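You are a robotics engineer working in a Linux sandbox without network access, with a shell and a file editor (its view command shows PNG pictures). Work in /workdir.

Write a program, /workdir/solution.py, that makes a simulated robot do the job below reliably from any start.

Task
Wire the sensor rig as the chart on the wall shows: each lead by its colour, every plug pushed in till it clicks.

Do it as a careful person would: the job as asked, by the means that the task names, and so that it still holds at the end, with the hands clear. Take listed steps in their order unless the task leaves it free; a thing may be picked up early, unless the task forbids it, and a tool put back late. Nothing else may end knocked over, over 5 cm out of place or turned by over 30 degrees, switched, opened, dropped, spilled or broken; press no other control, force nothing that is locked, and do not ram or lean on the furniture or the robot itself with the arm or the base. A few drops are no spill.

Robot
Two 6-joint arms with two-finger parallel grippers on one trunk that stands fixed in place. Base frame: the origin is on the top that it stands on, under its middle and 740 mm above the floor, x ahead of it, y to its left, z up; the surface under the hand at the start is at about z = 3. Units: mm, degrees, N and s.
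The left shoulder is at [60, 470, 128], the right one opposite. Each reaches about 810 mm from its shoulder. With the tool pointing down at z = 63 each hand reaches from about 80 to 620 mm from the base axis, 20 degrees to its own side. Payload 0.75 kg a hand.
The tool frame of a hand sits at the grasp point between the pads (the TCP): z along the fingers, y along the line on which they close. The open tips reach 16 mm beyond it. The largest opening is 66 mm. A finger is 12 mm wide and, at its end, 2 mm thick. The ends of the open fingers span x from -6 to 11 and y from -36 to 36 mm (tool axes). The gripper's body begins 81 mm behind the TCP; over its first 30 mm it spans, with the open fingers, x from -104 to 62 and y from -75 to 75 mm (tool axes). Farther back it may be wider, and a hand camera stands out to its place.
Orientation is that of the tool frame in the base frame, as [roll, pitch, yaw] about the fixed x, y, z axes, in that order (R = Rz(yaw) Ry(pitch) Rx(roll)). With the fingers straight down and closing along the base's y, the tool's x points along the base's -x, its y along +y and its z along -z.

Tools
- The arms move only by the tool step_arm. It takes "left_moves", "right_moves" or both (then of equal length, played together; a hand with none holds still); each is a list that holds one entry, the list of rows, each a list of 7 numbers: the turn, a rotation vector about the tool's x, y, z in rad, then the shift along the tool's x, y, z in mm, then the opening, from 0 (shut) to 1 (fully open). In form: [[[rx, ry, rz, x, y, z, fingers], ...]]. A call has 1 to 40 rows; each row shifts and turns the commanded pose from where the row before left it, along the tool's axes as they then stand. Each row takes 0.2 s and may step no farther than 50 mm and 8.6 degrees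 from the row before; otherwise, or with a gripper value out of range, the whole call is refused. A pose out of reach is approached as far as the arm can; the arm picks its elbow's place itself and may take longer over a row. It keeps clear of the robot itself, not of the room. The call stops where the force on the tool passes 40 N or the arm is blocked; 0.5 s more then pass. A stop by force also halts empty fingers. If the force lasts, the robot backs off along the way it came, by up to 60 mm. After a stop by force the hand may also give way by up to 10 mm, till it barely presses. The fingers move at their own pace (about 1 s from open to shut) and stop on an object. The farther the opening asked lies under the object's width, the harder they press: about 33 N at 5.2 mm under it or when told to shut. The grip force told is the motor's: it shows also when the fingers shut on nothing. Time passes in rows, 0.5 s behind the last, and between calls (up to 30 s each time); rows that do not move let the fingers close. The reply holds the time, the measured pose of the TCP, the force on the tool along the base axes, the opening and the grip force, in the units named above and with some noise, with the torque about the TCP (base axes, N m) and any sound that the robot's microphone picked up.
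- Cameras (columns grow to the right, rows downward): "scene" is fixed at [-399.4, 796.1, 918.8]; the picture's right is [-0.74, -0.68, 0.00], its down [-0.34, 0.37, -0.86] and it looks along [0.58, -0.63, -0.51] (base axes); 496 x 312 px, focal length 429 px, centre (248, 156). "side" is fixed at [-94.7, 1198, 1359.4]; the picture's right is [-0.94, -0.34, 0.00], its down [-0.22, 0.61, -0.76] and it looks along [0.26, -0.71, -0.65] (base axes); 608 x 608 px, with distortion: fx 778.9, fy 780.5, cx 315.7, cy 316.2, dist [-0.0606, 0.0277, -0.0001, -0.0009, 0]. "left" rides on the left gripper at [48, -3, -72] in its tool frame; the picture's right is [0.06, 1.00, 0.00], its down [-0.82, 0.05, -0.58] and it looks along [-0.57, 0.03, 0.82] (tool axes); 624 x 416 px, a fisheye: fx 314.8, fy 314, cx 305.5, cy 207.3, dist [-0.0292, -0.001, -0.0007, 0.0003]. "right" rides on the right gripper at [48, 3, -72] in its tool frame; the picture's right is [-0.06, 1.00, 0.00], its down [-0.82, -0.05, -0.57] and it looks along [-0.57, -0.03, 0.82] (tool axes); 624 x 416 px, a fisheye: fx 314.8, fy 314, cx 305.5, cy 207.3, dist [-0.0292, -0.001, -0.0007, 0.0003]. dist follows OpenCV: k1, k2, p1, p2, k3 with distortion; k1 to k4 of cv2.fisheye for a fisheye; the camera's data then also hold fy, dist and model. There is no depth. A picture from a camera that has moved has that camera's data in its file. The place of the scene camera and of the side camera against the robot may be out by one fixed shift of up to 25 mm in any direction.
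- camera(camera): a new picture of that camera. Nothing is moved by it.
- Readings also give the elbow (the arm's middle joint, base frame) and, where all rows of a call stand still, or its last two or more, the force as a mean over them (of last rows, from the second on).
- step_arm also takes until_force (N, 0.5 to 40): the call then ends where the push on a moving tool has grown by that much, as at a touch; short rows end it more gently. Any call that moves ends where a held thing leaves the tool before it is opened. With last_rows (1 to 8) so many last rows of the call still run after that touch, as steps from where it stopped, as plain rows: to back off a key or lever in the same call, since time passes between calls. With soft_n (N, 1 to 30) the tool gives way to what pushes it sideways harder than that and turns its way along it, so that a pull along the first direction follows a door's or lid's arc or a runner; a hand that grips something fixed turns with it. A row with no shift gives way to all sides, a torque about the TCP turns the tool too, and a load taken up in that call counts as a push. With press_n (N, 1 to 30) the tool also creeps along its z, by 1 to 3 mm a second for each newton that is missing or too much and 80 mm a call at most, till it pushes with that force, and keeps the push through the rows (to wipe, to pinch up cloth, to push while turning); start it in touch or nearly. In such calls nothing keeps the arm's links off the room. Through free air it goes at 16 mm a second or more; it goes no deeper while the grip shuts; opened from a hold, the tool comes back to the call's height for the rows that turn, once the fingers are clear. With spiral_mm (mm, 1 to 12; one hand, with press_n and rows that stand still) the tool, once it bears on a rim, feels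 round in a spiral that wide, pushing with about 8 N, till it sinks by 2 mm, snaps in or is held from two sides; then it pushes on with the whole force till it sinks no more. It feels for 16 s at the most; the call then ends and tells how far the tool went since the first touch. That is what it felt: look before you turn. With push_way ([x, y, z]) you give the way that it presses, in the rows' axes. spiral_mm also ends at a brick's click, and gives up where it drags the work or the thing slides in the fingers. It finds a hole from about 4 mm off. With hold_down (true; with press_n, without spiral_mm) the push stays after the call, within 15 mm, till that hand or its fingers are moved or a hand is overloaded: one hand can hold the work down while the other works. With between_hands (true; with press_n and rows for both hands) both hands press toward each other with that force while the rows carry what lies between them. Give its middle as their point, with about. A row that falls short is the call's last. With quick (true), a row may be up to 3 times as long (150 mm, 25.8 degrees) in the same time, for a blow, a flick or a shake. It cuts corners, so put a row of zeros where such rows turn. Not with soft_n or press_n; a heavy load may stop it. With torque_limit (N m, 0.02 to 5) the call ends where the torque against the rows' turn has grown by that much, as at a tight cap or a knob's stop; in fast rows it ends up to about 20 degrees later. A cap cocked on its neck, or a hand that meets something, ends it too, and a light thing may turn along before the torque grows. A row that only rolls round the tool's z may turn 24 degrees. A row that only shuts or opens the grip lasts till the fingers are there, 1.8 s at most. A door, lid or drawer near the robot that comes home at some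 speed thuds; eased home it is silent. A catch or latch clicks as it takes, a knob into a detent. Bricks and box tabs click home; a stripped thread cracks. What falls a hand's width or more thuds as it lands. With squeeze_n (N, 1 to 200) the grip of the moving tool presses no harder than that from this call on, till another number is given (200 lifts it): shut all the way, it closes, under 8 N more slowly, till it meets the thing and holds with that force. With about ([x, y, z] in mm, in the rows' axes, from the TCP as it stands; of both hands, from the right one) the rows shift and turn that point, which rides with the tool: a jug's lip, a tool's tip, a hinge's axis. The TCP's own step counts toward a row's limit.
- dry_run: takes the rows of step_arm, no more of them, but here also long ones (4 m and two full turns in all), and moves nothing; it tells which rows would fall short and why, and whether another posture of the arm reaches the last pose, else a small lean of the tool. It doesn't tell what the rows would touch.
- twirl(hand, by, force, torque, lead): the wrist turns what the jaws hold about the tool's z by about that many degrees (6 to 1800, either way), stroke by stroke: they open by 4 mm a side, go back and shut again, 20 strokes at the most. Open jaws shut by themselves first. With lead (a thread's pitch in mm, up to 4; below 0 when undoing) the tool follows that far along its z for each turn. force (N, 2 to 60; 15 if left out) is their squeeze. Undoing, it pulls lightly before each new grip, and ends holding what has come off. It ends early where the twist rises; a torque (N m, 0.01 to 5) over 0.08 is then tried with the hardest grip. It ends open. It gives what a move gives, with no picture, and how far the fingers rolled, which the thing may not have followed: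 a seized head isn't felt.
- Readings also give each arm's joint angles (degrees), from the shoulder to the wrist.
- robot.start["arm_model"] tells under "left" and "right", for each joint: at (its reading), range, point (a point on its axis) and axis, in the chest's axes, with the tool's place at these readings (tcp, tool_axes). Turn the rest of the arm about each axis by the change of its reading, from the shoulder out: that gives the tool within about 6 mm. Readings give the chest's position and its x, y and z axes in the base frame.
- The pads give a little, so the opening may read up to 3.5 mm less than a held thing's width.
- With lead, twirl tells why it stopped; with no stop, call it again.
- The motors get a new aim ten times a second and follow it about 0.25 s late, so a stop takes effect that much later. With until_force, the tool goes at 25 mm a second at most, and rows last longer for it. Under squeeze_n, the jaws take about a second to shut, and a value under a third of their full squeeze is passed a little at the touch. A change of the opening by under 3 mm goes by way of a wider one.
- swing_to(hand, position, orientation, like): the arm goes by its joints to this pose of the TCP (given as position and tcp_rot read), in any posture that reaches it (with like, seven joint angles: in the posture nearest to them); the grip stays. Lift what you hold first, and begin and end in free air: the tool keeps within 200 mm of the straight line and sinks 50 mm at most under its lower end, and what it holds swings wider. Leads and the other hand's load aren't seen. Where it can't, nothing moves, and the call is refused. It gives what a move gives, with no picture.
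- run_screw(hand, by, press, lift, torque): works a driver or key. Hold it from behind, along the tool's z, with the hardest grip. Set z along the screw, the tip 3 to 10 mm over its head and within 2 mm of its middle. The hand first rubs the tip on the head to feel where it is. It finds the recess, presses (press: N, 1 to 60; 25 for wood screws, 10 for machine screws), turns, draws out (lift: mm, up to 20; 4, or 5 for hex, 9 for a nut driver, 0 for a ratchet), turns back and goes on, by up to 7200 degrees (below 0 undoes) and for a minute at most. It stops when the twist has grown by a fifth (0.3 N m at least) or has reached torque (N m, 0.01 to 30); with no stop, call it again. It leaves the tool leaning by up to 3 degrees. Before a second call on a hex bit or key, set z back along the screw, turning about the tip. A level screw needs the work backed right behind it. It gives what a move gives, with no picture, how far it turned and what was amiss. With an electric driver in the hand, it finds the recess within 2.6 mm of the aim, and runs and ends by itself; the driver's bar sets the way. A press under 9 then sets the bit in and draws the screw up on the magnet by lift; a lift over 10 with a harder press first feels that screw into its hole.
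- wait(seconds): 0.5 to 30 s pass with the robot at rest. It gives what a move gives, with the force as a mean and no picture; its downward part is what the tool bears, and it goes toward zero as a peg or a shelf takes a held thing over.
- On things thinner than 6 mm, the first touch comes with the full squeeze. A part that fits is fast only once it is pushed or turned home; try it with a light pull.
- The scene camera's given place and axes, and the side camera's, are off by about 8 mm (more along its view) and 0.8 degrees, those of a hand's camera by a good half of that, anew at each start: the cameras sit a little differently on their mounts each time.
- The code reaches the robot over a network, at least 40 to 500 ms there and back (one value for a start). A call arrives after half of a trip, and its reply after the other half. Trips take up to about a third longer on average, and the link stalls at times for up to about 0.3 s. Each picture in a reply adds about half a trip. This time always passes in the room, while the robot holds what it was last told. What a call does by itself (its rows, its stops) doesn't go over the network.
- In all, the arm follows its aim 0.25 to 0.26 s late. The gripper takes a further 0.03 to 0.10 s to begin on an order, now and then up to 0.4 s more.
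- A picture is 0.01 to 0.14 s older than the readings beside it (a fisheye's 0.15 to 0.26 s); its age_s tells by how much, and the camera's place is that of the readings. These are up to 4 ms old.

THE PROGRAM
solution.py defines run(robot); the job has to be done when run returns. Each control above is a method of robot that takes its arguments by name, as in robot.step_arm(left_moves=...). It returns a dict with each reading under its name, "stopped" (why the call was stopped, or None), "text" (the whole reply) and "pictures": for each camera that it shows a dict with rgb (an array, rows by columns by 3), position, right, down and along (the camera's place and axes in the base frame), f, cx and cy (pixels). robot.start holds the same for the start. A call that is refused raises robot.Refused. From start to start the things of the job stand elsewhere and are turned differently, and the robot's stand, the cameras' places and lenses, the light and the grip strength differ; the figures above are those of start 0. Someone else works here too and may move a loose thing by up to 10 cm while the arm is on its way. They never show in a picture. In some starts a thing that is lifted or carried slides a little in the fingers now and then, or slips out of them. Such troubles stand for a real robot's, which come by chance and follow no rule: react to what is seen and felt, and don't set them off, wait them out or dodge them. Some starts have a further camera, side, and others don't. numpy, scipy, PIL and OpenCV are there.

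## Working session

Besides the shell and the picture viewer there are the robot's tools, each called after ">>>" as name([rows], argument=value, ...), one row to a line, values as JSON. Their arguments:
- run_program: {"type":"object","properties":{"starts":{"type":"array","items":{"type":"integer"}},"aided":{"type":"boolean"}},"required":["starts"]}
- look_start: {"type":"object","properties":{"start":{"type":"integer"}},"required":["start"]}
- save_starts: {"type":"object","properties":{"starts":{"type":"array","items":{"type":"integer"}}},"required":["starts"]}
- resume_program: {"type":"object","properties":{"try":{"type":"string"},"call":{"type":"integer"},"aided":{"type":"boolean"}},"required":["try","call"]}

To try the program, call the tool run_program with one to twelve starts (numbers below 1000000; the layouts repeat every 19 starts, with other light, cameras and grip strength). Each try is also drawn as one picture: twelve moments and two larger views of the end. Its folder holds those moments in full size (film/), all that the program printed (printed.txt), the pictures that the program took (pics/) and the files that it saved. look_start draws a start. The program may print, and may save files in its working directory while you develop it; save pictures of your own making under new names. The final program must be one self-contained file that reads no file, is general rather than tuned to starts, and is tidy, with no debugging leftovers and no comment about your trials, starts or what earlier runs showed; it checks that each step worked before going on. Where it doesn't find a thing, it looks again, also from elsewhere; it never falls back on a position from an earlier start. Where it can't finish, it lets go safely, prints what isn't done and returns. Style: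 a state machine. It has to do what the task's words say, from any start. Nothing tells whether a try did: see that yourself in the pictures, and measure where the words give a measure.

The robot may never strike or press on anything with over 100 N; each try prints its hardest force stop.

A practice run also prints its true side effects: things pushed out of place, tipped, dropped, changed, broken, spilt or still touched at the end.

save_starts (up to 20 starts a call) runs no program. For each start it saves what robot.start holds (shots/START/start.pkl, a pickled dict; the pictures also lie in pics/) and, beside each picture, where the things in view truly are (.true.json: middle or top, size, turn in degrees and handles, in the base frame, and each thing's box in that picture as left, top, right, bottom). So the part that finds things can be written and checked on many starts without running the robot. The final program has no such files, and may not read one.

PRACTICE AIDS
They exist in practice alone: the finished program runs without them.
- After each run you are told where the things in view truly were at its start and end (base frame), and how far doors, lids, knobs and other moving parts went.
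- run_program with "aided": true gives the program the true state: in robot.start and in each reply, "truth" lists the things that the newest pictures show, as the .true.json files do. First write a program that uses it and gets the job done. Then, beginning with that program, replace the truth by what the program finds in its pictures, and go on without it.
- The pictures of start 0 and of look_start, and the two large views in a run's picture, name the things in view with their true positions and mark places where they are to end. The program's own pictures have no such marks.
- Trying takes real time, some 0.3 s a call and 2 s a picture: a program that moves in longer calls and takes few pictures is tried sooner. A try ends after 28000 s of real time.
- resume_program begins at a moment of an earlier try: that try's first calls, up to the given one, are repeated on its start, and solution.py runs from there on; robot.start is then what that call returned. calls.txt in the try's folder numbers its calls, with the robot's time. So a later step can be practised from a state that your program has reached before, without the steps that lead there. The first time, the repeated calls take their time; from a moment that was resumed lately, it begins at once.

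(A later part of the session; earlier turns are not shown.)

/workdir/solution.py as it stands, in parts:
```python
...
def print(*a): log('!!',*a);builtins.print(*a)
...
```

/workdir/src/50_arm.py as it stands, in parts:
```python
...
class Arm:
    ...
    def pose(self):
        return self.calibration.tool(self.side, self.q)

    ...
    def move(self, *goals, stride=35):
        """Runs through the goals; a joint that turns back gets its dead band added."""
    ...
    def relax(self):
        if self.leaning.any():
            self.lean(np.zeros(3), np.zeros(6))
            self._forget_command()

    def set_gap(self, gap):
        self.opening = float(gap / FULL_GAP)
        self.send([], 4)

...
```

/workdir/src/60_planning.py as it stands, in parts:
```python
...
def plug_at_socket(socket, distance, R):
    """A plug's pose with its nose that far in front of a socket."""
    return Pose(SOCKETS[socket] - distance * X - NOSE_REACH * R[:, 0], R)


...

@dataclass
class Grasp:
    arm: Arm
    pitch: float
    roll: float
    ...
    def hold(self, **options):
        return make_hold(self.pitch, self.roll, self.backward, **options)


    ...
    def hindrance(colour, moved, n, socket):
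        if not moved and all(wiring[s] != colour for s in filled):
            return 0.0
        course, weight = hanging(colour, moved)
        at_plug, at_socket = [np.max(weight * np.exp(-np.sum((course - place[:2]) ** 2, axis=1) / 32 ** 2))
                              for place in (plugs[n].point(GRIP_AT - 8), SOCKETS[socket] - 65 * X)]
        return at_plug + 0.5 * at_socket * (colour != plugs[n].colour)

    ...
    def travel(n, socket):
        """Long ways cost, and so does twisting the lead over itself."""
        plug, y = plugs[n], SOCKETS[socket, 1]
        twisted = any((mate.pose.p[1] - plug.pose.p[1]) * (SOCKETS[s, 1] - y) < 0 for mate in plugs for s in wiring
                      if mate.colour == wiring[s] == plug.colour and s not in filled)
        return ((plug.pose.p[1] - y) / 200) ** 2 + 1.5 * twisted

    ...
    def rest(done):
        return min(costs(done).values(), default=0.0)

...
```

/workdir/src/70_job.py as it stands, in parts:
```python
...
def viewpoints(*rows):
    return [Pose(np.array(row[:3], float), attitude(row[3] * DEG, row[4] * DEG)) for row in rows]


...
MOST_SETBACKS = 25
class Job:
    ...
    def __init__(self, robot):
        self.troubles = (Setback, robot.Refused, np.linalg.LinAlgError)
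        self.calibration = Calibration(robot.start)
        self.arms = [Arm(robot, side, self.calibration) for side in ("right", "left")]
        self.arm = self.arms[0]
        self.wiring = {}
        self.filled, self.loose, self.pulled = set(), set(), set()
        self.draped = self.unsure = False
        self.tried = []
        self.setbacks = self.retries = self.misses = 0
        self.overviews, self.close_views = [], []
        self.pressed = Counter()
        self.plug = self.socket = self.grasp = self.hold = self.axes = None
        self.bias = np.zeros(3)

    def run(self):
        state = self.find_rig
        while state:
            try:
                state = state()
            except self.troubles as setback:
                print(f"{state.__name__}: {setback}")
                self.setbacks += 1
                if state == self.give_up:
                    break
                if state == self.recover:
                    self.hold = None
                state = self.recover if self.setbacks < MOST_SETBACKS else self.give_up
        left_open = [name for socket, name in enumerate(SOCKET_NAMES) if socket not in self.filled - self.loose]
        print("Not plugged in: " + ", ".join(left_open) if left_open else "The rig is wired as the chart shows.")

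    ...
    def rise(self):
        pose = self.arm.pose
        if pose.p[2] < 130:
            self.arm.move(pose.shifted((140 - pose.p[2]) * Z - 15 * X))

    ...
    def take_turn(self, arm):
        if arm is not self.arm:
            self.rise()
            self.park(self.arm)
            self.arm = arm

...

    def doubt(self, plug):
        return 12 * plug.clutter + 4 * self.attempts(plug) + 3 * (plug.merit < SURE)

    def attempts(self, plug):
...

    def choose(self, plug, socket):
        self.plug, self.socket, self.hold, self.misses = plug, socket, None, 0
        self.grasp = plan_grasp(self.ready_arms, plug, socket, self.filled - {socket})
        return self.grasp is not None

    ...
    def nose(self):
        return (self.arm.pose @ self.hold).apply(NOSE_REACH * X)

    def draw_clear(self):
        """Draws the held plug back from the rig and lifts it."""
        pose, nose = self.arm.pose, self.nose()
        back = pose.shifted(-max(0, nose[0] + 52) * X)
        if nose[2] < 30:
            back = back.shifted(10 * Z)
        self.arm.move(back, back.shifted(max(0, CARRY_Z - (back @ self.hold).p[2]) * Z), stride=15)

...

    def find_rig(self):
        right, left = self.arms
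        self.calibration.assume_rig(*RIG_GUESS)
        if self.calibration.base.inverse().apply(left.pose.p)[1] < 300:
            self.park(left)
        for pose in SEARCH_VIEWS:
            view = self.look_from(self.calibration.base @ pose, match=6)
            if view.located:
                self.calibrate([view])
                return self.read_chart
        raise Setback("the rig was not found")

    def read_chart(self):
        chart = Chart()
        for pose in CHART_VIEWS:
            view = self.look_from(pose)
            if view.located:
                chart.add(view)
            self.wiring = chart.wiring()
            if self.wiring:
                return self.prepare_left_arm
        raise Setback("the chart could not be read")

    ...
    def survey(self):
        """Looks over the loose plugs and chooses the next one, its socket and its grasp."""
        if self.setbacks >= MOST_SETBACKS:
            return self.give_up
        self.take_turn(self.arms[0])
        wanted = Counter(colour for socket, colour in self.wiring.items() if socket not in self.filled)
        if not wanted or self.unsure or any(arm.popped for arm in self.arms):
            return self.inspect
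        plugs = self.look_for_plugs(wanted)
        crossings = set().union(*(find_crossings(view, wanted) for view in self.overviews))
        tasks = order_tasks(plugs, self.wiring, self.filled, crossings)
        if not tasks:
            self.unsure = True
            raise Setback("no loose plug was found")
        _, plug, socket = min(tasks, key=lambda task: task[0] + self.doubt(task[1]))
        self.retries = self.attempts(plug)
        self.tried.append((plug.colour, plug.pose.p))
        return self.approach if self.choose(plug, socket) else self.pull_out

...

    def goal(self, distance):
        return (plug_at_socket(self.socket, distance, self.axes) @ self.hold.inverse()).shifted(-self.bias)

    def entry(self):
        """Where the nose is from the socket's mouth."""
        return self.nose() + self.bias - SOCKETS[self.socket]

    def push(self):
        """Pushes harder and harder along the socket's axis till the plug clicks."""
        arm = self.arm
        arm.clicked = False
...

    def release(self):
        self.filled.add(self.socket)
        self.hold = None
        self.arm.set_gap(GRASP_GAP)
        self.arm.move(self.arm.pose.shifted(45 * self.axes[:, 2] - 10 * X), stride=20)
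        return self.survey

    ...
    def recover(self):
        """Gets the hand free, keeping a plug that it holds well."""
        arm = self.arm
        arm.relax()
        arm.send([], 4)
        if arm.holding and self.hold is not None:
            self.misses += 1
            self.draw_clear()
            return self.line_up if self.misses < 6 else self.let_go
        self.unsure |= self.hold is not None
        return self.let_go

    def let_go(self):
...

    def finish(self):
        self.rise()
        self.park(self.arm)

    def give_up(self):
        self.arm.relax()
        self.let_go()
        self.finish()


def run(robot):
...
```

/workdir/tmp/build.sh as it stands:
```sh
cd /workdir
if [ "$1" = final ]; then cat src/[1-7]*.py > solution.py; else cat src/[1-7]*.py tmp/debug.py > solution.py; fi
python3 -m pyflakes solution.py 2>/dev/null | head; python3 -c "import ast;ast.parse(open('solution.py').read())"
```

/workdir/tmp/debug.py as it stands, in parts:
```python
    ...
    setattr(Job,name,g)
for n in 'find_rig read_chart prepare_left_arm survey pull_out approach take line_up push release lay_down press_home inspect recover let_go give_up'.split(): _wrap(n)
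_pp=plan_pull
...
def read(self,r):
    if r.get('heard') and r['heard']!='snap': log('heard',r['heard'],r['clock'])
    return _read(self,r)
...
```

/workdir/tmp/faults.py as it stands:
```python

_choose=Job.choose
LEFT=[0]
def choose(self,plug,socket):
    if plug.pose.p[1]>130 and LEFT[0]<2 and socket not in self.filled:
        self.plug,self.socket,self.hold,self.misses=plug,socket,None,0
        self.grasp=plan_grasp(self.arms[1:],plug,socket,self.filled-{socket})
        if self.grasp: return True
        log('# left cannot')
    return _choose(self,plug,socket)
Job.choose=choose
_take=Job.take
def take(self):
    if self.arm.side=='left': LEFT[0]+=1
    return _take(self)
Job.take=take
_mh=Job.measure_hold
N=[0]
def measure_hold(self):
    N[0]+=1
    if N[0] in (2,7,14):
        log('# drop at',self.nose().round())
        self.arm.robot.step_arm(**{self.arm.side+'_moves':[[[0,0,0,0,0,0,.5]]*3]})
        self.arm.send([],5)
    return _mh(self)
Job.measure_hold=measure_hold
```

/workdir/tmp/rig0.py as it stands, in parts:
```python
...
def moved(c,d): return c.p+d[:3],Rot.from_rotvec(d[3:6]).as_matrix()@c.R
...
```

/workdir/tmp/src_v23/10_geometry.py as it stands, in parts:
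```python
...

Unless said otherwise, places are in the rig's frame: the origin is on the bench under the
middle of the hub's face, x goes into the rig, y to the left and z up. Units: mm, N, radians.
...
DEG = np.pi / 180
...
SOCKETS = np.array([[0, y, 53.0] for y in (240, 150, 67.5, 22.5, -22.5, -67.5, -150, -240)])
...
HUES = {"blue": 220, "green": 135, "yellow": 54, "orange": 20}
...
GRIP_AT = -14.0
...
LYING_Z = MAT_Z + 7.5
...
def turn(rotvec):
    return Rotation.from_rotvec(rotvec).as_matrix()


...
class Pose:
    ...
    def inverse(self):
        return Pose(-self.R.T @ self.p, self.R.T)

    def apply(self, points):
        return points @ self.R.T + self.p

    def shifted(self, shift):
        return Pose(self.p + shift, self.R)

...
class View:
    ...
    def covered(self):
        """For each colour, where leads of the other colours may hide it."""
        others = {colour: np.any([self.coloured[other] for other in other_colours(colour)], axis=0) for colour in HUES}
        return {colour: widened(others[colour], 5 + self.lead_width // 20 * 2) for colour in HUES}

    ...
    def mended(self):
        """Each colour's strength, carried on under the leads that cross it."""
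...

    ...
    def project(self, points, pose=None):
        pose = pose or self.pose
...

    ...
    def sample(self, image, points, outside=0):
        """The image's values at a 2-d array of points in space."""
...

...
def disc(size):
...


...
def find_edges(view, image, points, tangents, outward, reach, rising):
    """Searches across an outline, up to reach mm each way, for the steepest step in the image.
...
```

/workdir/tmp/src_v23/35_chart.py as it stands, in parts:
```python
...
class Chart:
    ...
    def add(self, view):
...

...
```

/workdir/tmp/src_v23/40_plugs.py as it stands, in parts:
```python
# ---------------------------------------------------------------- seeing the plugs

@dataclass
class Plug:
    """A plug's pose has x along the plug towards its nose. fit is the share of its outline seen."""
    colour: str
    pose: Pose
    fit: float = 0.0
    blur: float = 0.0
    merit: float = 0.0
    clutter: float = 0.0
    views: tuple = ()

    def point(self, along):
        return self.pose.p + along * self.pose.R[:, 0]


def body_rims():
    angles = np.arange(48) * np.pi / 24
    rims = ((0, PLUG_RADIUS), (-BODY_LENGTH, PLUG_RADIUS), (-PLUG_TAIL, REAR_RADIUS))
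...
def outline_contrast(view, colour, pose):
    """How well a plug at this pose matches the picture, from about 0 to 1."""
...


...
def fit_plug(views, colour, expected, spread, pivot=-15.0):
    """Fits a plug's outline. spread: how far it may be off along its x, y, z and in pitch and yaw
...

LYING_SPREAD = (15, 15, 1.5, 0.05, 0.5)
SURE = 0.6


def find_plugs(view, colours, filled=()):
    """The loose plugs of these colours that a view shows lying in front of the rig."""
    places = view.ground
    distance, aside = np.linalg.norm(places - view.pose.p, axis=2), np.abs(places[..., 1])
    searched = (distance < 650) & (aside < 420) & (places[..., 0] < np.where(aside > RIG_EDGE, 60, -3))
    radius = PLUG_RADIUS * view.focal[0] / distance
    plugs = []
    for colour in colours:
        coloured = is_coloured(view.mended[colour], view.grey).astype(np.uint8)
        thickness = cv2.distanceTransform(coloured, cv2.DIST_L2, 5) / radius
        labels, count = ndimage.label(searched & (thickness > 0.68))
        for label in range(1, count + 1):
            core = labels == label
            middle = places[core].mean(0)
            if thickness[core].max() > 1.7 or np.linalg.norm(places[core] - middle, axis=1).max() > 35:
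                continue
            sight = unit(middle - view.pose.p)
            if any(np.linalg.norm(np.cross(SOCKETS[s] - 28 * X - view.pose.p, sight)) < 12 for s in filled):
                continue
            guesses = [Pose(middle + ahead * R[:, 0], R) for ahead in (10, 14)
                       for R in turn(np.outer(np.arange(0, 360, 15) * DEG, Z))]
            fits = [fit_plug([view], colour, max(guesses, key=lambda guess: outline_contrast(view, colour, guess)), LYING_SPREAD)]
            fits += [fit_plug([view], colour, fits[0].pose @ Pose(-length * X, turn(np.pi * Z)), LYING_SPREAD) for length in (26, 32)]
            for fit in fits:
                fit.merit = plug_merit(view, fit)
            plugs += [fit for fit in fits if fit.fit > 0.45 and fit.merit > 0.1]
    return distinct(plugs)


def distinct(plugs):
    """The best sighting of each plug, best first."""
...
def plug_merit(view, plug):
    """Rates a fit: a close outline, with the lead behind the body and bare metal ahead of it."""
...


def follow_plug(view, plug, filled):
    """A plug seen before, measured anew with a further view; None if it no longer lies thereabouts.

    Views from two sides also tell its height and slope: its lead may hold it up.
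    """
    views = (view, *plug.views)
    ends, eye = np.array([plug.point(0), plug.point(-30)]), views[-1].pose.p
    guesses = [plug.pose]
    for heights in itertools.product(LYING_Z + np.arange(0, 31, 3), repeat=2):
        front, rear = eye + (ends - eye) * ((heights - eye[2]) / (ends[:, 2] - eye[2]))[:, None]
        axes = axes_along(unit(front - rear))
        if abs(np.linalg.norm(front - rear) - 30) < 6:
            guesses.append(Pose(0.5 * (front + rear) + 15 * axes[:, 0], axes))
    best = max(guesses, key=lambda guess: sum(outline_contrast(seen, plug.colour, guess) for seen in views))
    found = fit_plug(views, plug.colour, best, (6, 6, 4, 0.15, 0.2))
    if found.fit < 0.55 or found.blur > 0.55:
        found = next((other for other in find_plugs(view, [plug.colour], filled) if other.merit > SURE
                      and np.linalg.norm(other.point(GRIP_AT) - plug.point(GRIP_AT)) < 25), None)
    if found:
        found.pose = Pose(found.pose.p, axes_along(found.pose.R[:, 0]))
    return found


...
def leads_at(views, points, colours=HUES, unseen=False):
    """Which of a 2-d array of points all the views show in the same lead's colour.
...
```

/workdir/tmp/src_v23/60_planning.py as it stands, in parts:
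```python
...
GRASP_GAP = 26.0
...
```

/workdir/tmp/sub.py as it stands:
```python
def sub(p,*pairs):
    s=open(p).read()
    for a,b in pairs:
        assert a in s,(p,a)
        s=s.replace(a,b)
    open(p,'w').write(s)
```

```bash
cd /workdir && python3 - <<'E'
exec(open('tmp/sub.py').read())
sub('src/70_job.py',
("""                if state == self.give_up:
                    break
                if state == self.recover:
                    self.hold = None
                state = self.recover if self.setbacks < MOST_SETBACKS else self.give_up
""","""                if state == self.recover:
                    self.hold = None
                state = self.recover if self.setbacks < MOST_SETBACKS + 5 else None
"""),
("""        if self.setbacks >= MOST_SETBACKS:
            return self.give_up
        self.take_turn(self.arms[0])
""","""        self.take_turn(self.arms[0])
"""),
("return self.line_up if self.misses < 6 else self.let_go","return self.line_up if self.misses < 6 and self.setbacks < MOST_SETBACKS else self.let_go"),
("""        arm = self.arm
        if arm.holding and self.hold is not None:
            height = (arm.pose @ self.hold).p[2] - LYING_Z
            self.hold = None
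            arm.move(arm.pose.shifted(-(height - 4) * Z), stride=12)
        if arm.opening == 0:
            arm.set_gap(GRASP_GAP)
        self.rise()
        return self.survey if self.wiring else self.find_rig
""","""        \"\"\"Sets down what the fingers hold, opens them and lifts the hand.\"\"\"
        arm, hold, self.hold = self.arm, self.hold, None
        if arm.holding and hold is not None:
            arm.move(arm.pose.shifted((LYING_Z + 4 - (arm.pose @ hold).p[2]) * Z), stride=12)
        if arm.opening == 0:
            arm.set_gap(GRASP_GAP)
        self.rise()
        if self.setbacks >= MOST_SETBACKS:
            return self.finish
        return self.survey if self.wiring else self.find_rig
"""),
("""
    def give_up(self):
        self.arm.relax()
        self.let_go()
        self.finish()
""",""))
sub('tmp/debug.py',("let_go give_up'","let_go'"))
E
for f in src/*.py; do awk -v f=$f 'length>120{print f":"NR": "$0}' $f; done
```

```text
src/10_geometry.py:170:         return {colour: np.where(self.covered[colour], cv2.morphologyEx(own, cv2.MORPH_CLOSE, disc(self.lead_width)), own)
src/35_chart.py:36:     lines = [((rows.start + rows.stop) // 2, columns.start, columns.stop) for rows, columns in ndimage.find_objects(regions)
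src/40_plugs.py:59:     edges = find_edges(view, view.mended[colour], pose.apply(points), tangents @ pose.R.T, outward @ pose.R.T, reach, -1)
src/40_plugs.py:62:     return points, edges, (edges.slope > 1.5) & (edges.before > 8) & (edges.after < 0.65 * edges.before) & ~hidden, hidden
src/40_plugs.py:124:             fits = [fit_plug([view], colour, max(guesses, key=lambda guess: outline_contrast(view, colour, guess)), LYING_SPREAD)]
src/40_plugs.py:125:             fits += [fit_plug([view], colour, fits[0].pose @ Pose(-length * X, turn(np.pi * Z)), LYING_SPREAD) for length in (26, 32)]
src/40_plugs.py:136:         if all(np.linalg.norm(plug.point(GRIP_AT) - other.point(GRIP_AT)) > 22 for other in kept if other.colour == plug.colour):
src/40_plugs.py:238:     strength = np.min([view.sample(cv2.GaussianBlur(view.mended[plug.colour], (0, 0), 2), courses) for view in views], axis=0)
src/60_planning.py:150:         blocked = leads_at(views, tips + heights[:, None, None] * Z, unseen=True).mean(1) @ np.where(heights > 5, 1, 0.3)
src/60_planning.py:151:         ways.append((blocked + back / 300 + 0.1 * (back > 0) + abs(along) / 60 + 0.05 * (gap < GRASP_GAP), (tool, gap, back)))
src/60_planning.py:224:         return {(n, socket): sum(hindrance(colour, moved[colour], n, socket) for colour in HUES) + 9 * (plug.colour in buried)
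src/70_job.py:12:     "right": viewpoints((-190, 0, 230, 0, 5), (-170, -120, 150, 20, 25), (-90, -20, 100, 0, 32), (-110, 110, 130, 10, 32)),
src/70_job.py:13:     "left": viewpoints((-190, 190, 210, -25, 30), (-190, 220, 190, -20, 12), (-110, 250, 130, -20, 30), (-90, 200, 105, 0, 32))}
src/70_job.py:14: CHART_VIEWS = viewpoints((-235, 20, 245, 0, 43), (-200, -40, 260, 0, 48), (-200, 70, 260, 0, 48), (-270, 20, 270, 0, 45),
src/70_job.py:19: INSPECTION_VIEWS = viewpoints((-95, 200, 135, 0, 24), (-90, 45, 135, 0, 20), (-90, -45, 135, 0, 20), (-90, -195, 135, 0, 20),
```

```bash
cd /workdir && python3 - <<'E'
exec(open('tmp/sub.py').read())
sub('src/10_geometry.py',
("""        return {colour: np.where(self.covered[colour], cv2.morphologyEx(own, cv2.MORPH_CLOSE, disc(self.lead_width)), own)
""","""        bridge = disc(self.lead_width)
        return {colour: np.where(self.covered[colour], cv2.morphologyEx(own, cv2.MORPH_CLOSE, bridge), own)
"""),
("""Unless said otherwise,""","""The states (see Job), with the ways round trouble in brackets:
    find_rig > read_chart > prepare_left_arm > survey
    survey > approach > [pull_out] > take > line_up > [lay_down] > push > release > survey
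    survey > inspect > [press_home] > finish
    any state > [recover] > [let_go] > survey, or finish once there were too many setbacks

Unless said otherwise,"""),
("""@dataclass
class Edges:
""","""@dataclass
class Edges:
    \"\"\"Edge points in a picture, with the image's slope across them and its values on both sides.\"\"\"
"""))
sub('src/35_chart.py',
("""    lines = [((rows.start + rows.stop) // 2, columns.start, columns.stop) for rows, columns in ndimage.find_objects(regions)
""","""    lines = [((rows.start + rows.stop) // 2, columns.start, columns.stop)
             for rows, columns in ndimage.find_objects(regions)
"""))
sub('src/40_plugs.py',
("""    edges = find_edges(view, view.mended[colour], pose.apply(points), tangents @ pose.R.T, outward @ pose.R.T, reach, -1)
    pixels = np.stack([edges.pixels, view.project(pose.apply(points))]).astype(np.float32)
""","""    placed = pose.apply(points)
    edges = find_edges(view, view.mended[colour], placed, tangents @ pose.R.T, outward @ pose.R.T, reach, -1)
    pixels = np.stack([edges.pixels, view.project(placed)]).astype(np.float32)
"""),
("""    return points, edges, (edges.slope > 1.5) & (edges.before > 8) & (edges.after < 0.65 * edges.before) & ~hidden, hidden
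""","""    good = (edges.slope > 1.5) & (edges.before > 8) & (edges.after < 0.65 * edges.before) & ~hidden
    return points, edges, good, hidden
"""),
("""            guesses = [Pose(middle + ahead * R[:, 0], R) for ahead in (10, 14)
                       for R in turn(np.outer(np.arange(0, 360, 15) * DEG, Z))]
            fits = [fit_plug([view], colour, max(guesses, key=lambda guess: outline_contrast(view, colour, guess)), LYING_SPREAD)]
            fits += [fit_plug([view], colour, fits[0].pose @ Pose(-length * X, turn(np.pi * Z)), LYING_SPREAD) for length in (26, 32)]
            for fit in fits:
                fit.merit = plug_merit(view, fit)
            plugs += [fit for fit in fits if fit.fit > 0.45 and fit.merit > 0.1]
    return distinct(plugs)
""","""            plugs += [plug for plug in fit_lying(view, colour, middle) if plug.fit > 0.45 and plug.merit > 0.1]
    return distinct(plugs)


def fit_lying(view, colour, middle):
    \"\"\"Rated fits of a plug that lies about a place, pointing either way.\"\"\"
    headings = turn(np.outer(np.arange(0, 360, 15) * DEG, Z))
    guesses = [Pose(middle + ahead * R[:, 0], R) for ahead in (10, 14) for R in headings]
    best = max(guesses, key=lambda guess: outline_contrast(view, colour, guess))
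    fits = [fit_plug([view], colour, best, LYING_SPREAD)]
    for length in (26, 32):
        fits.append(fit_plug([view], colour, fits[0].pose @ Pose(-length * X, turn(np.pi * Z)), LYING_SPREAD))
    for fit in fits:
        fit.merit = plug_merit(view, fit)
    return fits
"""),
("""        if all(np.linalg.norm(plug.point(GRIP_AT) - other.point(GRIP_AT)) > 22 for other in kept if other.colour == plug.colour):
""","""        if all(plug.distance(other) > 22 for other in kept if other.colour == plug.colour):
"""),
("""        found = next((other for other in find_plugs(view, [plug.colour], filled) if other.merit > SURE
                      and np.linalg.norm(other.point(GRIP_AT) - plug.point(GRIP_AT)) < 25), None)
""","""        found = next((other for other in find_plugs(view, [plug.colour], filled)
                      if other.merit > SURE and plug.distance(other) < 25), None)
"""),
("""        return self.pose.p + along * self.pose.R[:, 0]
""","""        return self.pose.p + along * self.pose.R[:, 0]

    def distance(self, other):
        return np.linalg.norm(self.point(GRIP_AT) - other.point(GRIP_AT))
"""),
("""    strength = np.min([view.sample(cv2.GaussianBlur(view.mended[plug.colour], (0, 0), 2), courses) for view in views], axis=0)
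    best = np.sqrt(strength).sum(1).argmax()
""","""    strengths = [view.sample(cv2.GaussianBlur(view.mended[plug.colour], (0, 0), 2), courses) for view in views]
    best = np.sqrt(np.min(strengths, axis=0)).sum(1).argmax()
"""),
("""    \"\"\"A plug's pose has x along the plug towards its nose. fit is the share of its outline seen.\"\"\"
""","""    \"\"\"A plug's pose has x along the plug towards its nose.

    fit: the share of its outline seen. blur: how far that strays, in pixels. merit: see plug_merit.
    clutter: how much lies right beside it. views: those that it was measured in.
    \"\"\"
"""),
("""LYING_SPREAD = (15, 15, 1.5, 0.05, 0.5)
SURE = 0.6


""",""),
("""seeing the plugs

""","""seeing the plugs

LYING_SPREAD = (15, 15, 1.5, 0.05, 0.5)
SURE = 0.6


"""))
sub('src/60_planning.py',
("""        blocked = leads_at(views, tips + heights[:, None, None] * Z, unseen=True).mean(1) @ np.where(heights > 5, 1, 0.3)
        ways.append((blocked + back / 300 + 0.1 * (back > 0) + abs(along) / 60 + 0.05 * (gap < GRASP_GAP), (tool, gap, back)))
""","""        blocked = leads_at(views, tips + heights[:, None, None] * Z, unseen=True).mean(1)
        bother = back / 300 + 0.1 * (back > 0) + abs(along) / 60 + 0.05 * (gap < GRASP_GAP)
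        ways.append((blocked @ np.where(heights > 5, 1, 0.3) + bother, (tool, gap, back)))
"""),
("""        return {(n, socket): sum(hindrance(colour, moved[colour], n, socket) for colour in HUES) + 9 * (plug.colour in buried)
                + travel(n, socket) + 0.7 * len(half_done - {plug.colour}) + rest(done | {(n, socket)})
""","""        return {(n, socket): sum(hindrance(colour, moved[colour], n, socket) for colour in HUES) + travel(n, socket)
                + 9 * (plug.colour in buried) + 0.7 * len(half_done - {plug.colour}) + rest(done | {(n, socket)})
"""),
("""@dataclass
class Grasp:
""","""@dataclass
class Grasp:
    \"\"\"How an arm takes a plug; backward is with the plug's nose towards the wrist.\"\"\"
"""))
sub('src/70_job.py',
("""    "right": viewpoints((-190, 0, 230, 0, 5), (-170, -120, 150, 20, 25), (-90, -20, 100, 0, 32), (-110, 110, 130, 10, 32)),
    "left": viewpoints((-190, 190, 210, -25, 30), (-190, 220, 190, -20, 12), (-110, 250, 130, -20, 30), (-90, 200, 105, 0, 32))}
CHART_VIEWS = viewpoints((-235, 20, 245, 0, 43), (-200, -40, 260, 0, 48), (-200, 70, 260, 0, 48), (-270, 20, 270, 0, 45),
                         (-170, 0, 200, 0, 38))
""","""    "right": viewpoints((-190, 0, 230, 0, 5), (-170, -120, 150, 20, 25), (-90, -20, 100, 0, 32),
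                        (-110, 110, 130, 10, 32)),
    "left": viewpoints((-190, 190, 210, -25, 30), (-190, 220, 190, -20, 12), (-110, 250, 130, -20, 30),
                       (-90, 200, 105, 0, 32))}
CHART_VIEWS = viewpoints((-235, 20, 245, 0, 43), (-200, -40, 260, 0, 48), (-200, 70, 260, 0, 48),
                         (-270, 20, 270, 0, 45), (-170, 0, 200, 0, 38))
"""),
("""INSPECTION_VIEWS = viewpoints((-95, 200, 135, 0, 24), (-90, 45, 135, 0, 20), (-90, -45, 135, 0, 20), (-90, -195, 135, 0, 20),
                              (-110, -150, 150, 0, 28), (-110, 0, 150, 0, 28), (-110, 160, 150, 10, 28))
""","""INSPECTION_VIEWS = viewpoints((-95, 200, 135, 0, 24), (-90, 45, 135, 0, 20), (-90, -45, 135, 0, 20),
                              (-90, -195, 135, 0, 20), (-110, -150, 150, 0, 28), (-110, 0, 150, 0, 28),
                              (-110, 160, 150, 10, 28))
"""),
("""        self.wiring = {}
        self.filled, self.loose, self.pulled = set(), set(), set()
        self.draped = self.unsure = False
        self.tried = []
        self.setbacks = self.retries = self.misses = 0
        self.overviews, self.close_views = [], []
        self.pressed = Counter()
        self.plug = self.socket = self.grasp = self.hold = self.axes = None
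        self.bias = np.zeros(3)
""","""        self.wiring = {}            # the chart's colour for each socket
        self.filled = set()         # sockets with their plug in
        self.loose = set()          # those of them whose plug stands proud
        self.unsure = False         # whether the sockets need a new look
        self.pressed = Counter()    # how often each socket's plug was pressed home
        self.pulled = set()         # colours just drawn out by the lead
        self.tried = []             # colour and place of each plug gone for
        self.setbacks = 0
        self.overviews, self.close_views = [], []

        self.plug = self.socket = self.grasp = None
        self.retries = 0            # earlier goes at this plug where it lies
        self.misses = 0             # failed goes at the socket with this grip
        self.hold = None            # the plug's pose in the tool frame
        self.draped = False         # whether another lead lies on the held plug
        self.axes = None            # the plug's axes for the push
        self.bias = np.zeros(3)     # how far the last picture put the nose from the readings
"""),
("""    def doubt(self, plug):
""","""    def doubt(self, plug):
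        \"\"\"What speaks against going for this plug now.\"\"\"
"""),
("""    def choose(self, plug, socket):
""","""    def choose(self, plug, socket):
        \"\"\"Makes this the task in hand; tells whether there is a grasp for it.\"\"\"
"""),
("""    def find_rig(self):
""","""    def find_rig(self):
        \"\"\"Looks for the row of sockets from one place after another, and calibrates the right arm on it.\"\"\"
"""),
("""        right, left = self.arms
        self.calibration.assume_rig""","""        left = self.arms[1]
        self.calibration.assume_rig"""),
("""    def read_chart(self):
""","""    def read_chart(self):
        \"\"\"Looks at the chart and the labels till each socket's colour is beyond doubt.\"\"\"
"""),
("""    def release(self):
""","""    def release(self):
        \"\"\"Leaves the plug in its socket and lifts the open fingers off it.\"\"\"
"""),
("""    def finish(self):
""","""    def finish(self):
        \"\"\"Takes the hand clear of the work.\"\"\"
"""),
("""    def goal(self, distance):
        return (plug_at_socket(self.socket, distance, self.axes) @ self.hold.inverse()).shifted(-self.bias)

    def entry(self):
        \"\"\"Where the nose is from the socket's mouth.\"\"\"
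        return self.nose() + self.bias - SOCKETS[self.socket]

""",""),
("""    def draw_clear(self):
""","""    def goal(self, distance):
        \"\"\"The tool's pose that puts the nose so far in front of the socket.\"\"\"
        return (plug_at_socket(self.socket, distance, self.axes) @ self.hold.inverse()).shifted(-self.bias)

    def entry(self):
        \"\"\"Where the nose is from the socket's mouth.\"\"\"
        return self.nose() + self.bias - SOCKETS[self.socket]

    def draw_clear(self):
"""))
E
bash tmp/build.sh final; awk 'length>120{print NR": "$0}' solution.py; python3 - <<'E'
import ast,re
s=open('/workdir/solution.py').read();t=ast.parse(s)
names=set()
for n in ast.walk(t):
    if isinstance(n,(ast.FunctionDef,ast.ClassDef)): names.add(n.name)
    if isinstance(n,ast.Name) and isinstance(n.ctx,ast.Store): names.add(n.id)
    if isinstance(n,ast.Attribute) and isinstance(n.ctx,ast.Store): names.add(n.attr)
    if isinstance(n,ast.arg): names.add(n.arg)
print([n for n in names if len(re.findall(r'\b'+re.escape(n)+r'\b',s))<2])
for f in ast.walk(t):
    if isinstance(f,ast.FunctionDef):
        used={n.id for n in ast.walk(f) if isinstance(n,ast.Name) and isinstance(n.ctx,ast.Load)}
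        un=[a.arg for a in f.args.args if a.arg not in used and a.arg!='self']+[n.id for n in ast.walk(f) if isinstance(n,ast.Name) and isinstance(n.ctx,ast.Store) and n.id not in used and n.id!='_']
        if un: print(f.name,un)
E
bash tmp/build.sh; cat tmp/faults.py >> solution.py
```

```text
['__matmul__']
```

>>> run_program(starts=[105,113])

```text
start 105: the program ran to its end; ended at 692 s after 520 calls; force stops 0; side effects: none; picture: runs/026_start105/film.png
truly, at the start (base frame, mm): yellow lead middle [215.0, -157.0, 6.0]; yellow plug middle [323.0, -91.0, 11.0], turned -77.0 degrees; yellow plug middle [341.0, -173.0, 11.0], turned -79.0 degrees; blue lead middle [228.0, 15.0, 6.0]; blue plug middle [349.0, 51.0, 11.0], turned -93.0 degrees; blue plug middle [345.0, -33.0, 11.0], turned -93.0 degrees; orange lead middle [265.0, -378.0, 6.0]; orange plug middle [391.0, -373.0, 11.0], turned -107.0 degrees; orange plug middle [367.0, -453.0, 11.0], turned -107.0 degrees; green lead middle [270.0, -253.0, 6.0]; green plug middle [395.0, -233.0, 11.0], turned -101.0 degrees; green plug middle [379.0, -316.0, 11.0], turned -101.0 degrees; small oiler middle [210.0, 180.0, 59.0], turned -90.0 degrees; marking blue tin middle [210.0, 255.0, 16.0], turned -90.0 degrees; red caddy middle [400.0, 290.0, 15.0], turned -90.0 degrees; orange oilstone middle [200.0, 338.0, 13.0], turned 0.0 degrees
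truly, at the end (base frame, mm): yellow lead middle [356.0, -69.0, 32.0]; yellow plug middle [461.0, 40.0, 53.0], turned -90.0 degrees; yellow plug middle [461.0, -178.0, 54.0], turned -90.0 degrees; blue lead middle [344.0, -86.0, 32.0]; blue plug middle [461.0, -49.0, 53.0], turned -91.0 degrees; blue plug middle [460.0, -131.0, 53.0], turned -93.0 degrees; orange lead middle [345.0, -306.0, 31.0]; orange plug middle [461.0, -268.0, 54.0], turned -89.0 degrees; orange plug middle [460.0, -350.0, 54.0], turned -91.0 degrees; green lead middle [355.0, -330.0, 33.0]; green plug middle [461.0, -222.0, 54.0], turned -90.0 degrees; green plug middle [461.0, -439.0, 54.0], turned -92.0 degrees; black loupe middle [210.0, 410.0, 20.0], turned -90.0 degrees; orange oilstone middle [200.0, 338.0, 13.0], turned 0.0 degrees; red caddy middle [400.0, 290.0, 15.0], turned -90.0 degrees; marking blue tin middle [210.0, 255.0, 16.0], turned -90.0 degrees
line_up: the plug has left the fingers
take: the plug has left the fingers
take: the plug has left the fingers
The rig is wired as the chart shows.

start 113: the program ran to its end; ended at 896 s after 564 calls; force stops 0; side effects: none; picture: runs/026_start113/film.png
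truly, at the start (base frame, mm): yellow lead middle [350.0, -138.0, 6.0]; yellow plug middle [467.0, -89.0, 11.0], turned -86.0 degrees; yellow plug middle [472.0, -172.0, 11.0], turned -86.0 degrees; blue lead middle [305.0, -48.0, 6.0]; blue plug middle [401.0, 34.0, 11.0], turned -69.0 degrees; blue plug middle [431.0, -44.0, 11.0], turned -69.0 degrees; orange lead middle [192.0, -301.0, 6.0]; orange plug middle [317.0, -278.0, 11.0], turned -98.0 degrees; orange plug middle [304.0, -361.0, 11.0], turned -99.0 degrees; green lead middle [320.0, -266.0, 6.0]; green plug middle [435.0, -212.0, 11.0], turned -84.0 degrees; green plug middle [443.0, -296.0, 11.0], turned -84.0 degrees; small oiler middle [260.0, 180.0, 59.0], turned -90.0 degrees; marking blue tin middle [260.0, 255.0, 16.0], turned -90.0 degrees; red caddy middle [450.0, 290.0, 15.0], turned -90.0 degrees; orange oilstone middle [250.0, 338.0, 13.0], turned 0.0 degrees
truly, at the end (base frame, mm): yellow lead middle [405.0, -69.0, 31.0]; yellow plug middle [511.0, 39.0, 53.0], turned -88.0 degrees; yellow plug middle [511.0, -178.0, 53.0], turned -89.0 degrees; blue lead middle [396.0, -98.0, 28.0]; blue plug middle [511.0, -50.0, 53.0], turned -91.0 degrees; blue plug middle [511.0, -133.0, 53.0], turned -89.0 degrees; orange lead middle [395.0, -315.0, 31.0]; orange plug middle [511.0, -267.0, 54.0], turned -89.0 degrees; orange plug middle [511.0, -350.0, 54.0], turned -90.0 degrees; green lead middle [404.0, -330.0, 35.0]; green plug middle [511.0, -223.0, 54.0], turned -89.0 degrees; green plug middle [510.0, -440.0, 54.0], turned -91.0 degrees; orange oilstone middle [250.0, 338.0, 13.0], turned 0.0 degrees; marking blue tin middle [260.0, 255.0, 16.0], turned -90.0 degrees; small oiler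 middle [260.0, 180.0, 59.0], turned -90.0 degrees; red caddy middle [450.0, 290.0, 15.0], turned -90.0 degrees
line_up: the plug has left the fingers
take: the plug has left the fingers
line_up: the plug has left the fingers
The rig is wired as the chart shows.
```

```bash
cd /workdir && python3 tmp/s.py 026; grep -h prepare_left runs/026*/log.txt
```

```text
== runs/026_start105
 find_rig pic5 read_chart pic6 prepare_left_arm
pic14 g(-92,-117) h-11>7 r c0.0 f0.94 g14.1 <# drop at [ -24. -240.   50.]> L[-24.2, -0.3, -2.7] <line_up: the plug has left the fingers> recover let_go
pic17 g(-94,-117) h-11>7 r c0.0 1:None 0:None 2:None 4:None 3:None 4:None 3:None 5:None 7:None 6:None 5:None 7:None 6:None 2:None 4:None 3:None 5:None 2:None 1:None 0:None inspect <# o<g>
pic28 b(-127,167) h-3>2 l p37 r0 b0 c11.9 f0.93 g14.0 P[8.6 1.4 3.2]F18 <# o<g y<b>
pic36 b(-122,252) h37>1 l c9.0 f0.96 g13.3 P[10.1 0.6 1.3]F18 <# o<g>
pic44 g(-74,-38) h28>4 r p27 r0 b0 c0.8 f0.94 <# drop at [-56. -30.  80.]> g0.3 <take: the plug has left the fingers> recover let_go
pic46 g(-75,-38) h28>4 r c0.8 1:1.3 0:None 2:-1.2 4:None 3:None 4:None 3:None 5:None 7:None 6:None 5:None 7:None 6:None 2:-2.1 4:None 3:None 5:None 2:-0.1 1:1.3 0:None inspect <# o<g>
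pic57 y(-149,110) h13>0 r c0.9 f0.96 g13.9 P[10.3 -0.3 0.3]F16 <# o<g>
pic65 y(-130,23) h-26>3 r c0.0 f0.94 g13.1 P[11. -0.8 1.9]F20 <# o<g>
pic73 g(-51,-76) h12>4 r c0.0 f0.94 g13.5 P[9.8 0.1 3.5]F18 <# o<g>
pic81 g(-46,-247) h-34>7 r c0.0 f0.94 <# drop at [ -53. -264.   81.]> g0.0 <take: the plug has left the fingers> recover let_go
pic83 g(-47,-247) h-34>7 r c0.0 1:0.9 0:0.3 2:-1.4 4:0.7 3:0.0 4:0.5 3:0.6 5:None 7:None 6:None 5:None 7:None 6:None 2:-1.0 4:1.0 3:1.0 5:None 2:-0.1 1:1.1 0:0.4 inspect <# o<g>
pic94 g(-77,-252) h-53>7 r c0.0 f0.94 g13.0 P[11.7 -0.3 3.]F26
pic99 o(-80,-176) h-17>5 r c0.0 f0.94 g14.0 P[10. -0.7 3.5]F20
pic104 o(-107,-259) h-36>6 r c0.0 f0.96 g13.2 P[9. -0.5 3.]F23
pic108 survey 1:1.1 0:0.2 2:-1.1 4:0.7 3:0.1 4:0.4 3:0.2 5:0.3 7:0.2 6:-0.0 inspect <The rig is wired as the chart shows.>
== runs/026_start113
 find_rig pic5 read_chart pic6 prepare_left_arm <# g<o>
pic14 o(-205,-79) h-8>5 r c0.0 f0.94 g14.0 <# drop at [-25. -68.  51.]> <line_up: the plug has left the fingers> recover let_go
pic17 o(-207,-79) h-8>5 r c0.0 1:None 0:None 2:None 4:None 3:None 4:None 3:None 5:None 7:None 6:None 5:None 7:None 6:None 2:None 4:None 3:None 5:None 2:None 1:None 0:None inspect <# g<o g<y>
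pic28 o(-216,-178) h-49>6 r c0.0 f0.94 g13.6 P[9.3 -0.7 3.9]F20 <# g<o>
pic36 o(-58,-67) h-8>5 r c0.0 f0.94 g13.3 P[9.9 -0.2 2.8]F23
pic44 g(-79,-96) h6>7 r c0.0 f0.82 <# drop at [-58. -93.  79.]> g0.0 <take: the plug has left the fingers> recover let_go
pic46 g(-80,-96) h6>7 r c0.0 1:None 0:None 2:None 4:None 3:None 4:None 3:None 5:0.2 7:None 6:0.2 5:None 7:None 6:0.3 2:None 4:None 3:None 5:1.0 2:None 1:None 0:None inspect
pic57 y(-55,112) h3>0 r c2.0 f0.91 g14.0 P[9.7 -1.6 1.6]F18 <# b<y>
pic65 y(-51,27) h-27>3 r c0.0 f0.96 g13.3 P[10.3 -0.9 1.6]F20
pic73 b(-91,158) h21>2 l p32 r-14 b0 c23.9 f0.69 g13.0 line_up lay_down let_go
pic80 b(-85,106) h-7>2 r c0.0 f0.94 g13.5 <# drop at [-26.  67.  50.]> L[-24.8, -0.6, -2.7] <line_up: the plug has left the fingers> recover let_go
pic83 b(-86,106) h-8>2 r c0.0 1:None 0:0.5 2:None 4:None 3:0.2 4:None 3:0.2 5:0.3 7:None 6:0.2 5:None 7:None 6:0.7 2:None 4:None 3:0.7 5:0.5 2:None 1:None 0:0.5 inspect
pic94 b(-50,88) h6>2 r c0.0 f0.93 g14.1 P[9.2 -0.8 2.3]F20
pic102 b(-122,239) h32>1 l c9.9 f0.94 g13.1 L[-2.6, 0.8, -3.1] P[10.1 0.7 0.7]F18
pic107 g(-87,-12) h6>4 r c0.0 f0.93 g14.0 P[9.6 -0.5 3.3]F20
pic113 g(-72,-104) h10>7 r c0.0 f0.93 g13.2 P[9.8 0.3 3.2]F23
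pic117 survey 1:0.7 0:0.4 2:-0.4 4:None 3:-0.0 4:0.6 3:0.4 5:0.1 7:-0.1 6:-0.2 2:0.2 1:1.7 0:1.0 inspect <The rig is wired as the chart shows.>
36s pic10 prepare_left_arm [True, True, True, True, True, True, True, True, True, True][ 478.7 -199.1   -1.5]
42s pic10 prepare_left_arm [True, True, True, True, True, True, True, True, True, True][ 532.5 -191.8   -1.5]
```

```bash
cd /workdir && bash tmp/build.sh && rm -rf tmp/src_v27 && cp -r src tmp/src_v27 && ls runs/026_start105 && python3 -c "print([n%19 for n in (950,5701,19002,38003,76004,95005,190007,285009,380011,570012,760014,950017)])"
```

```text
calls.txt
film
film.png
log.txt
pics
printed.txt
rec.pkl
solution.py
[0, 1, 2, 3, 4, 5, 7, 9, 11, 12, 14, 17]
```

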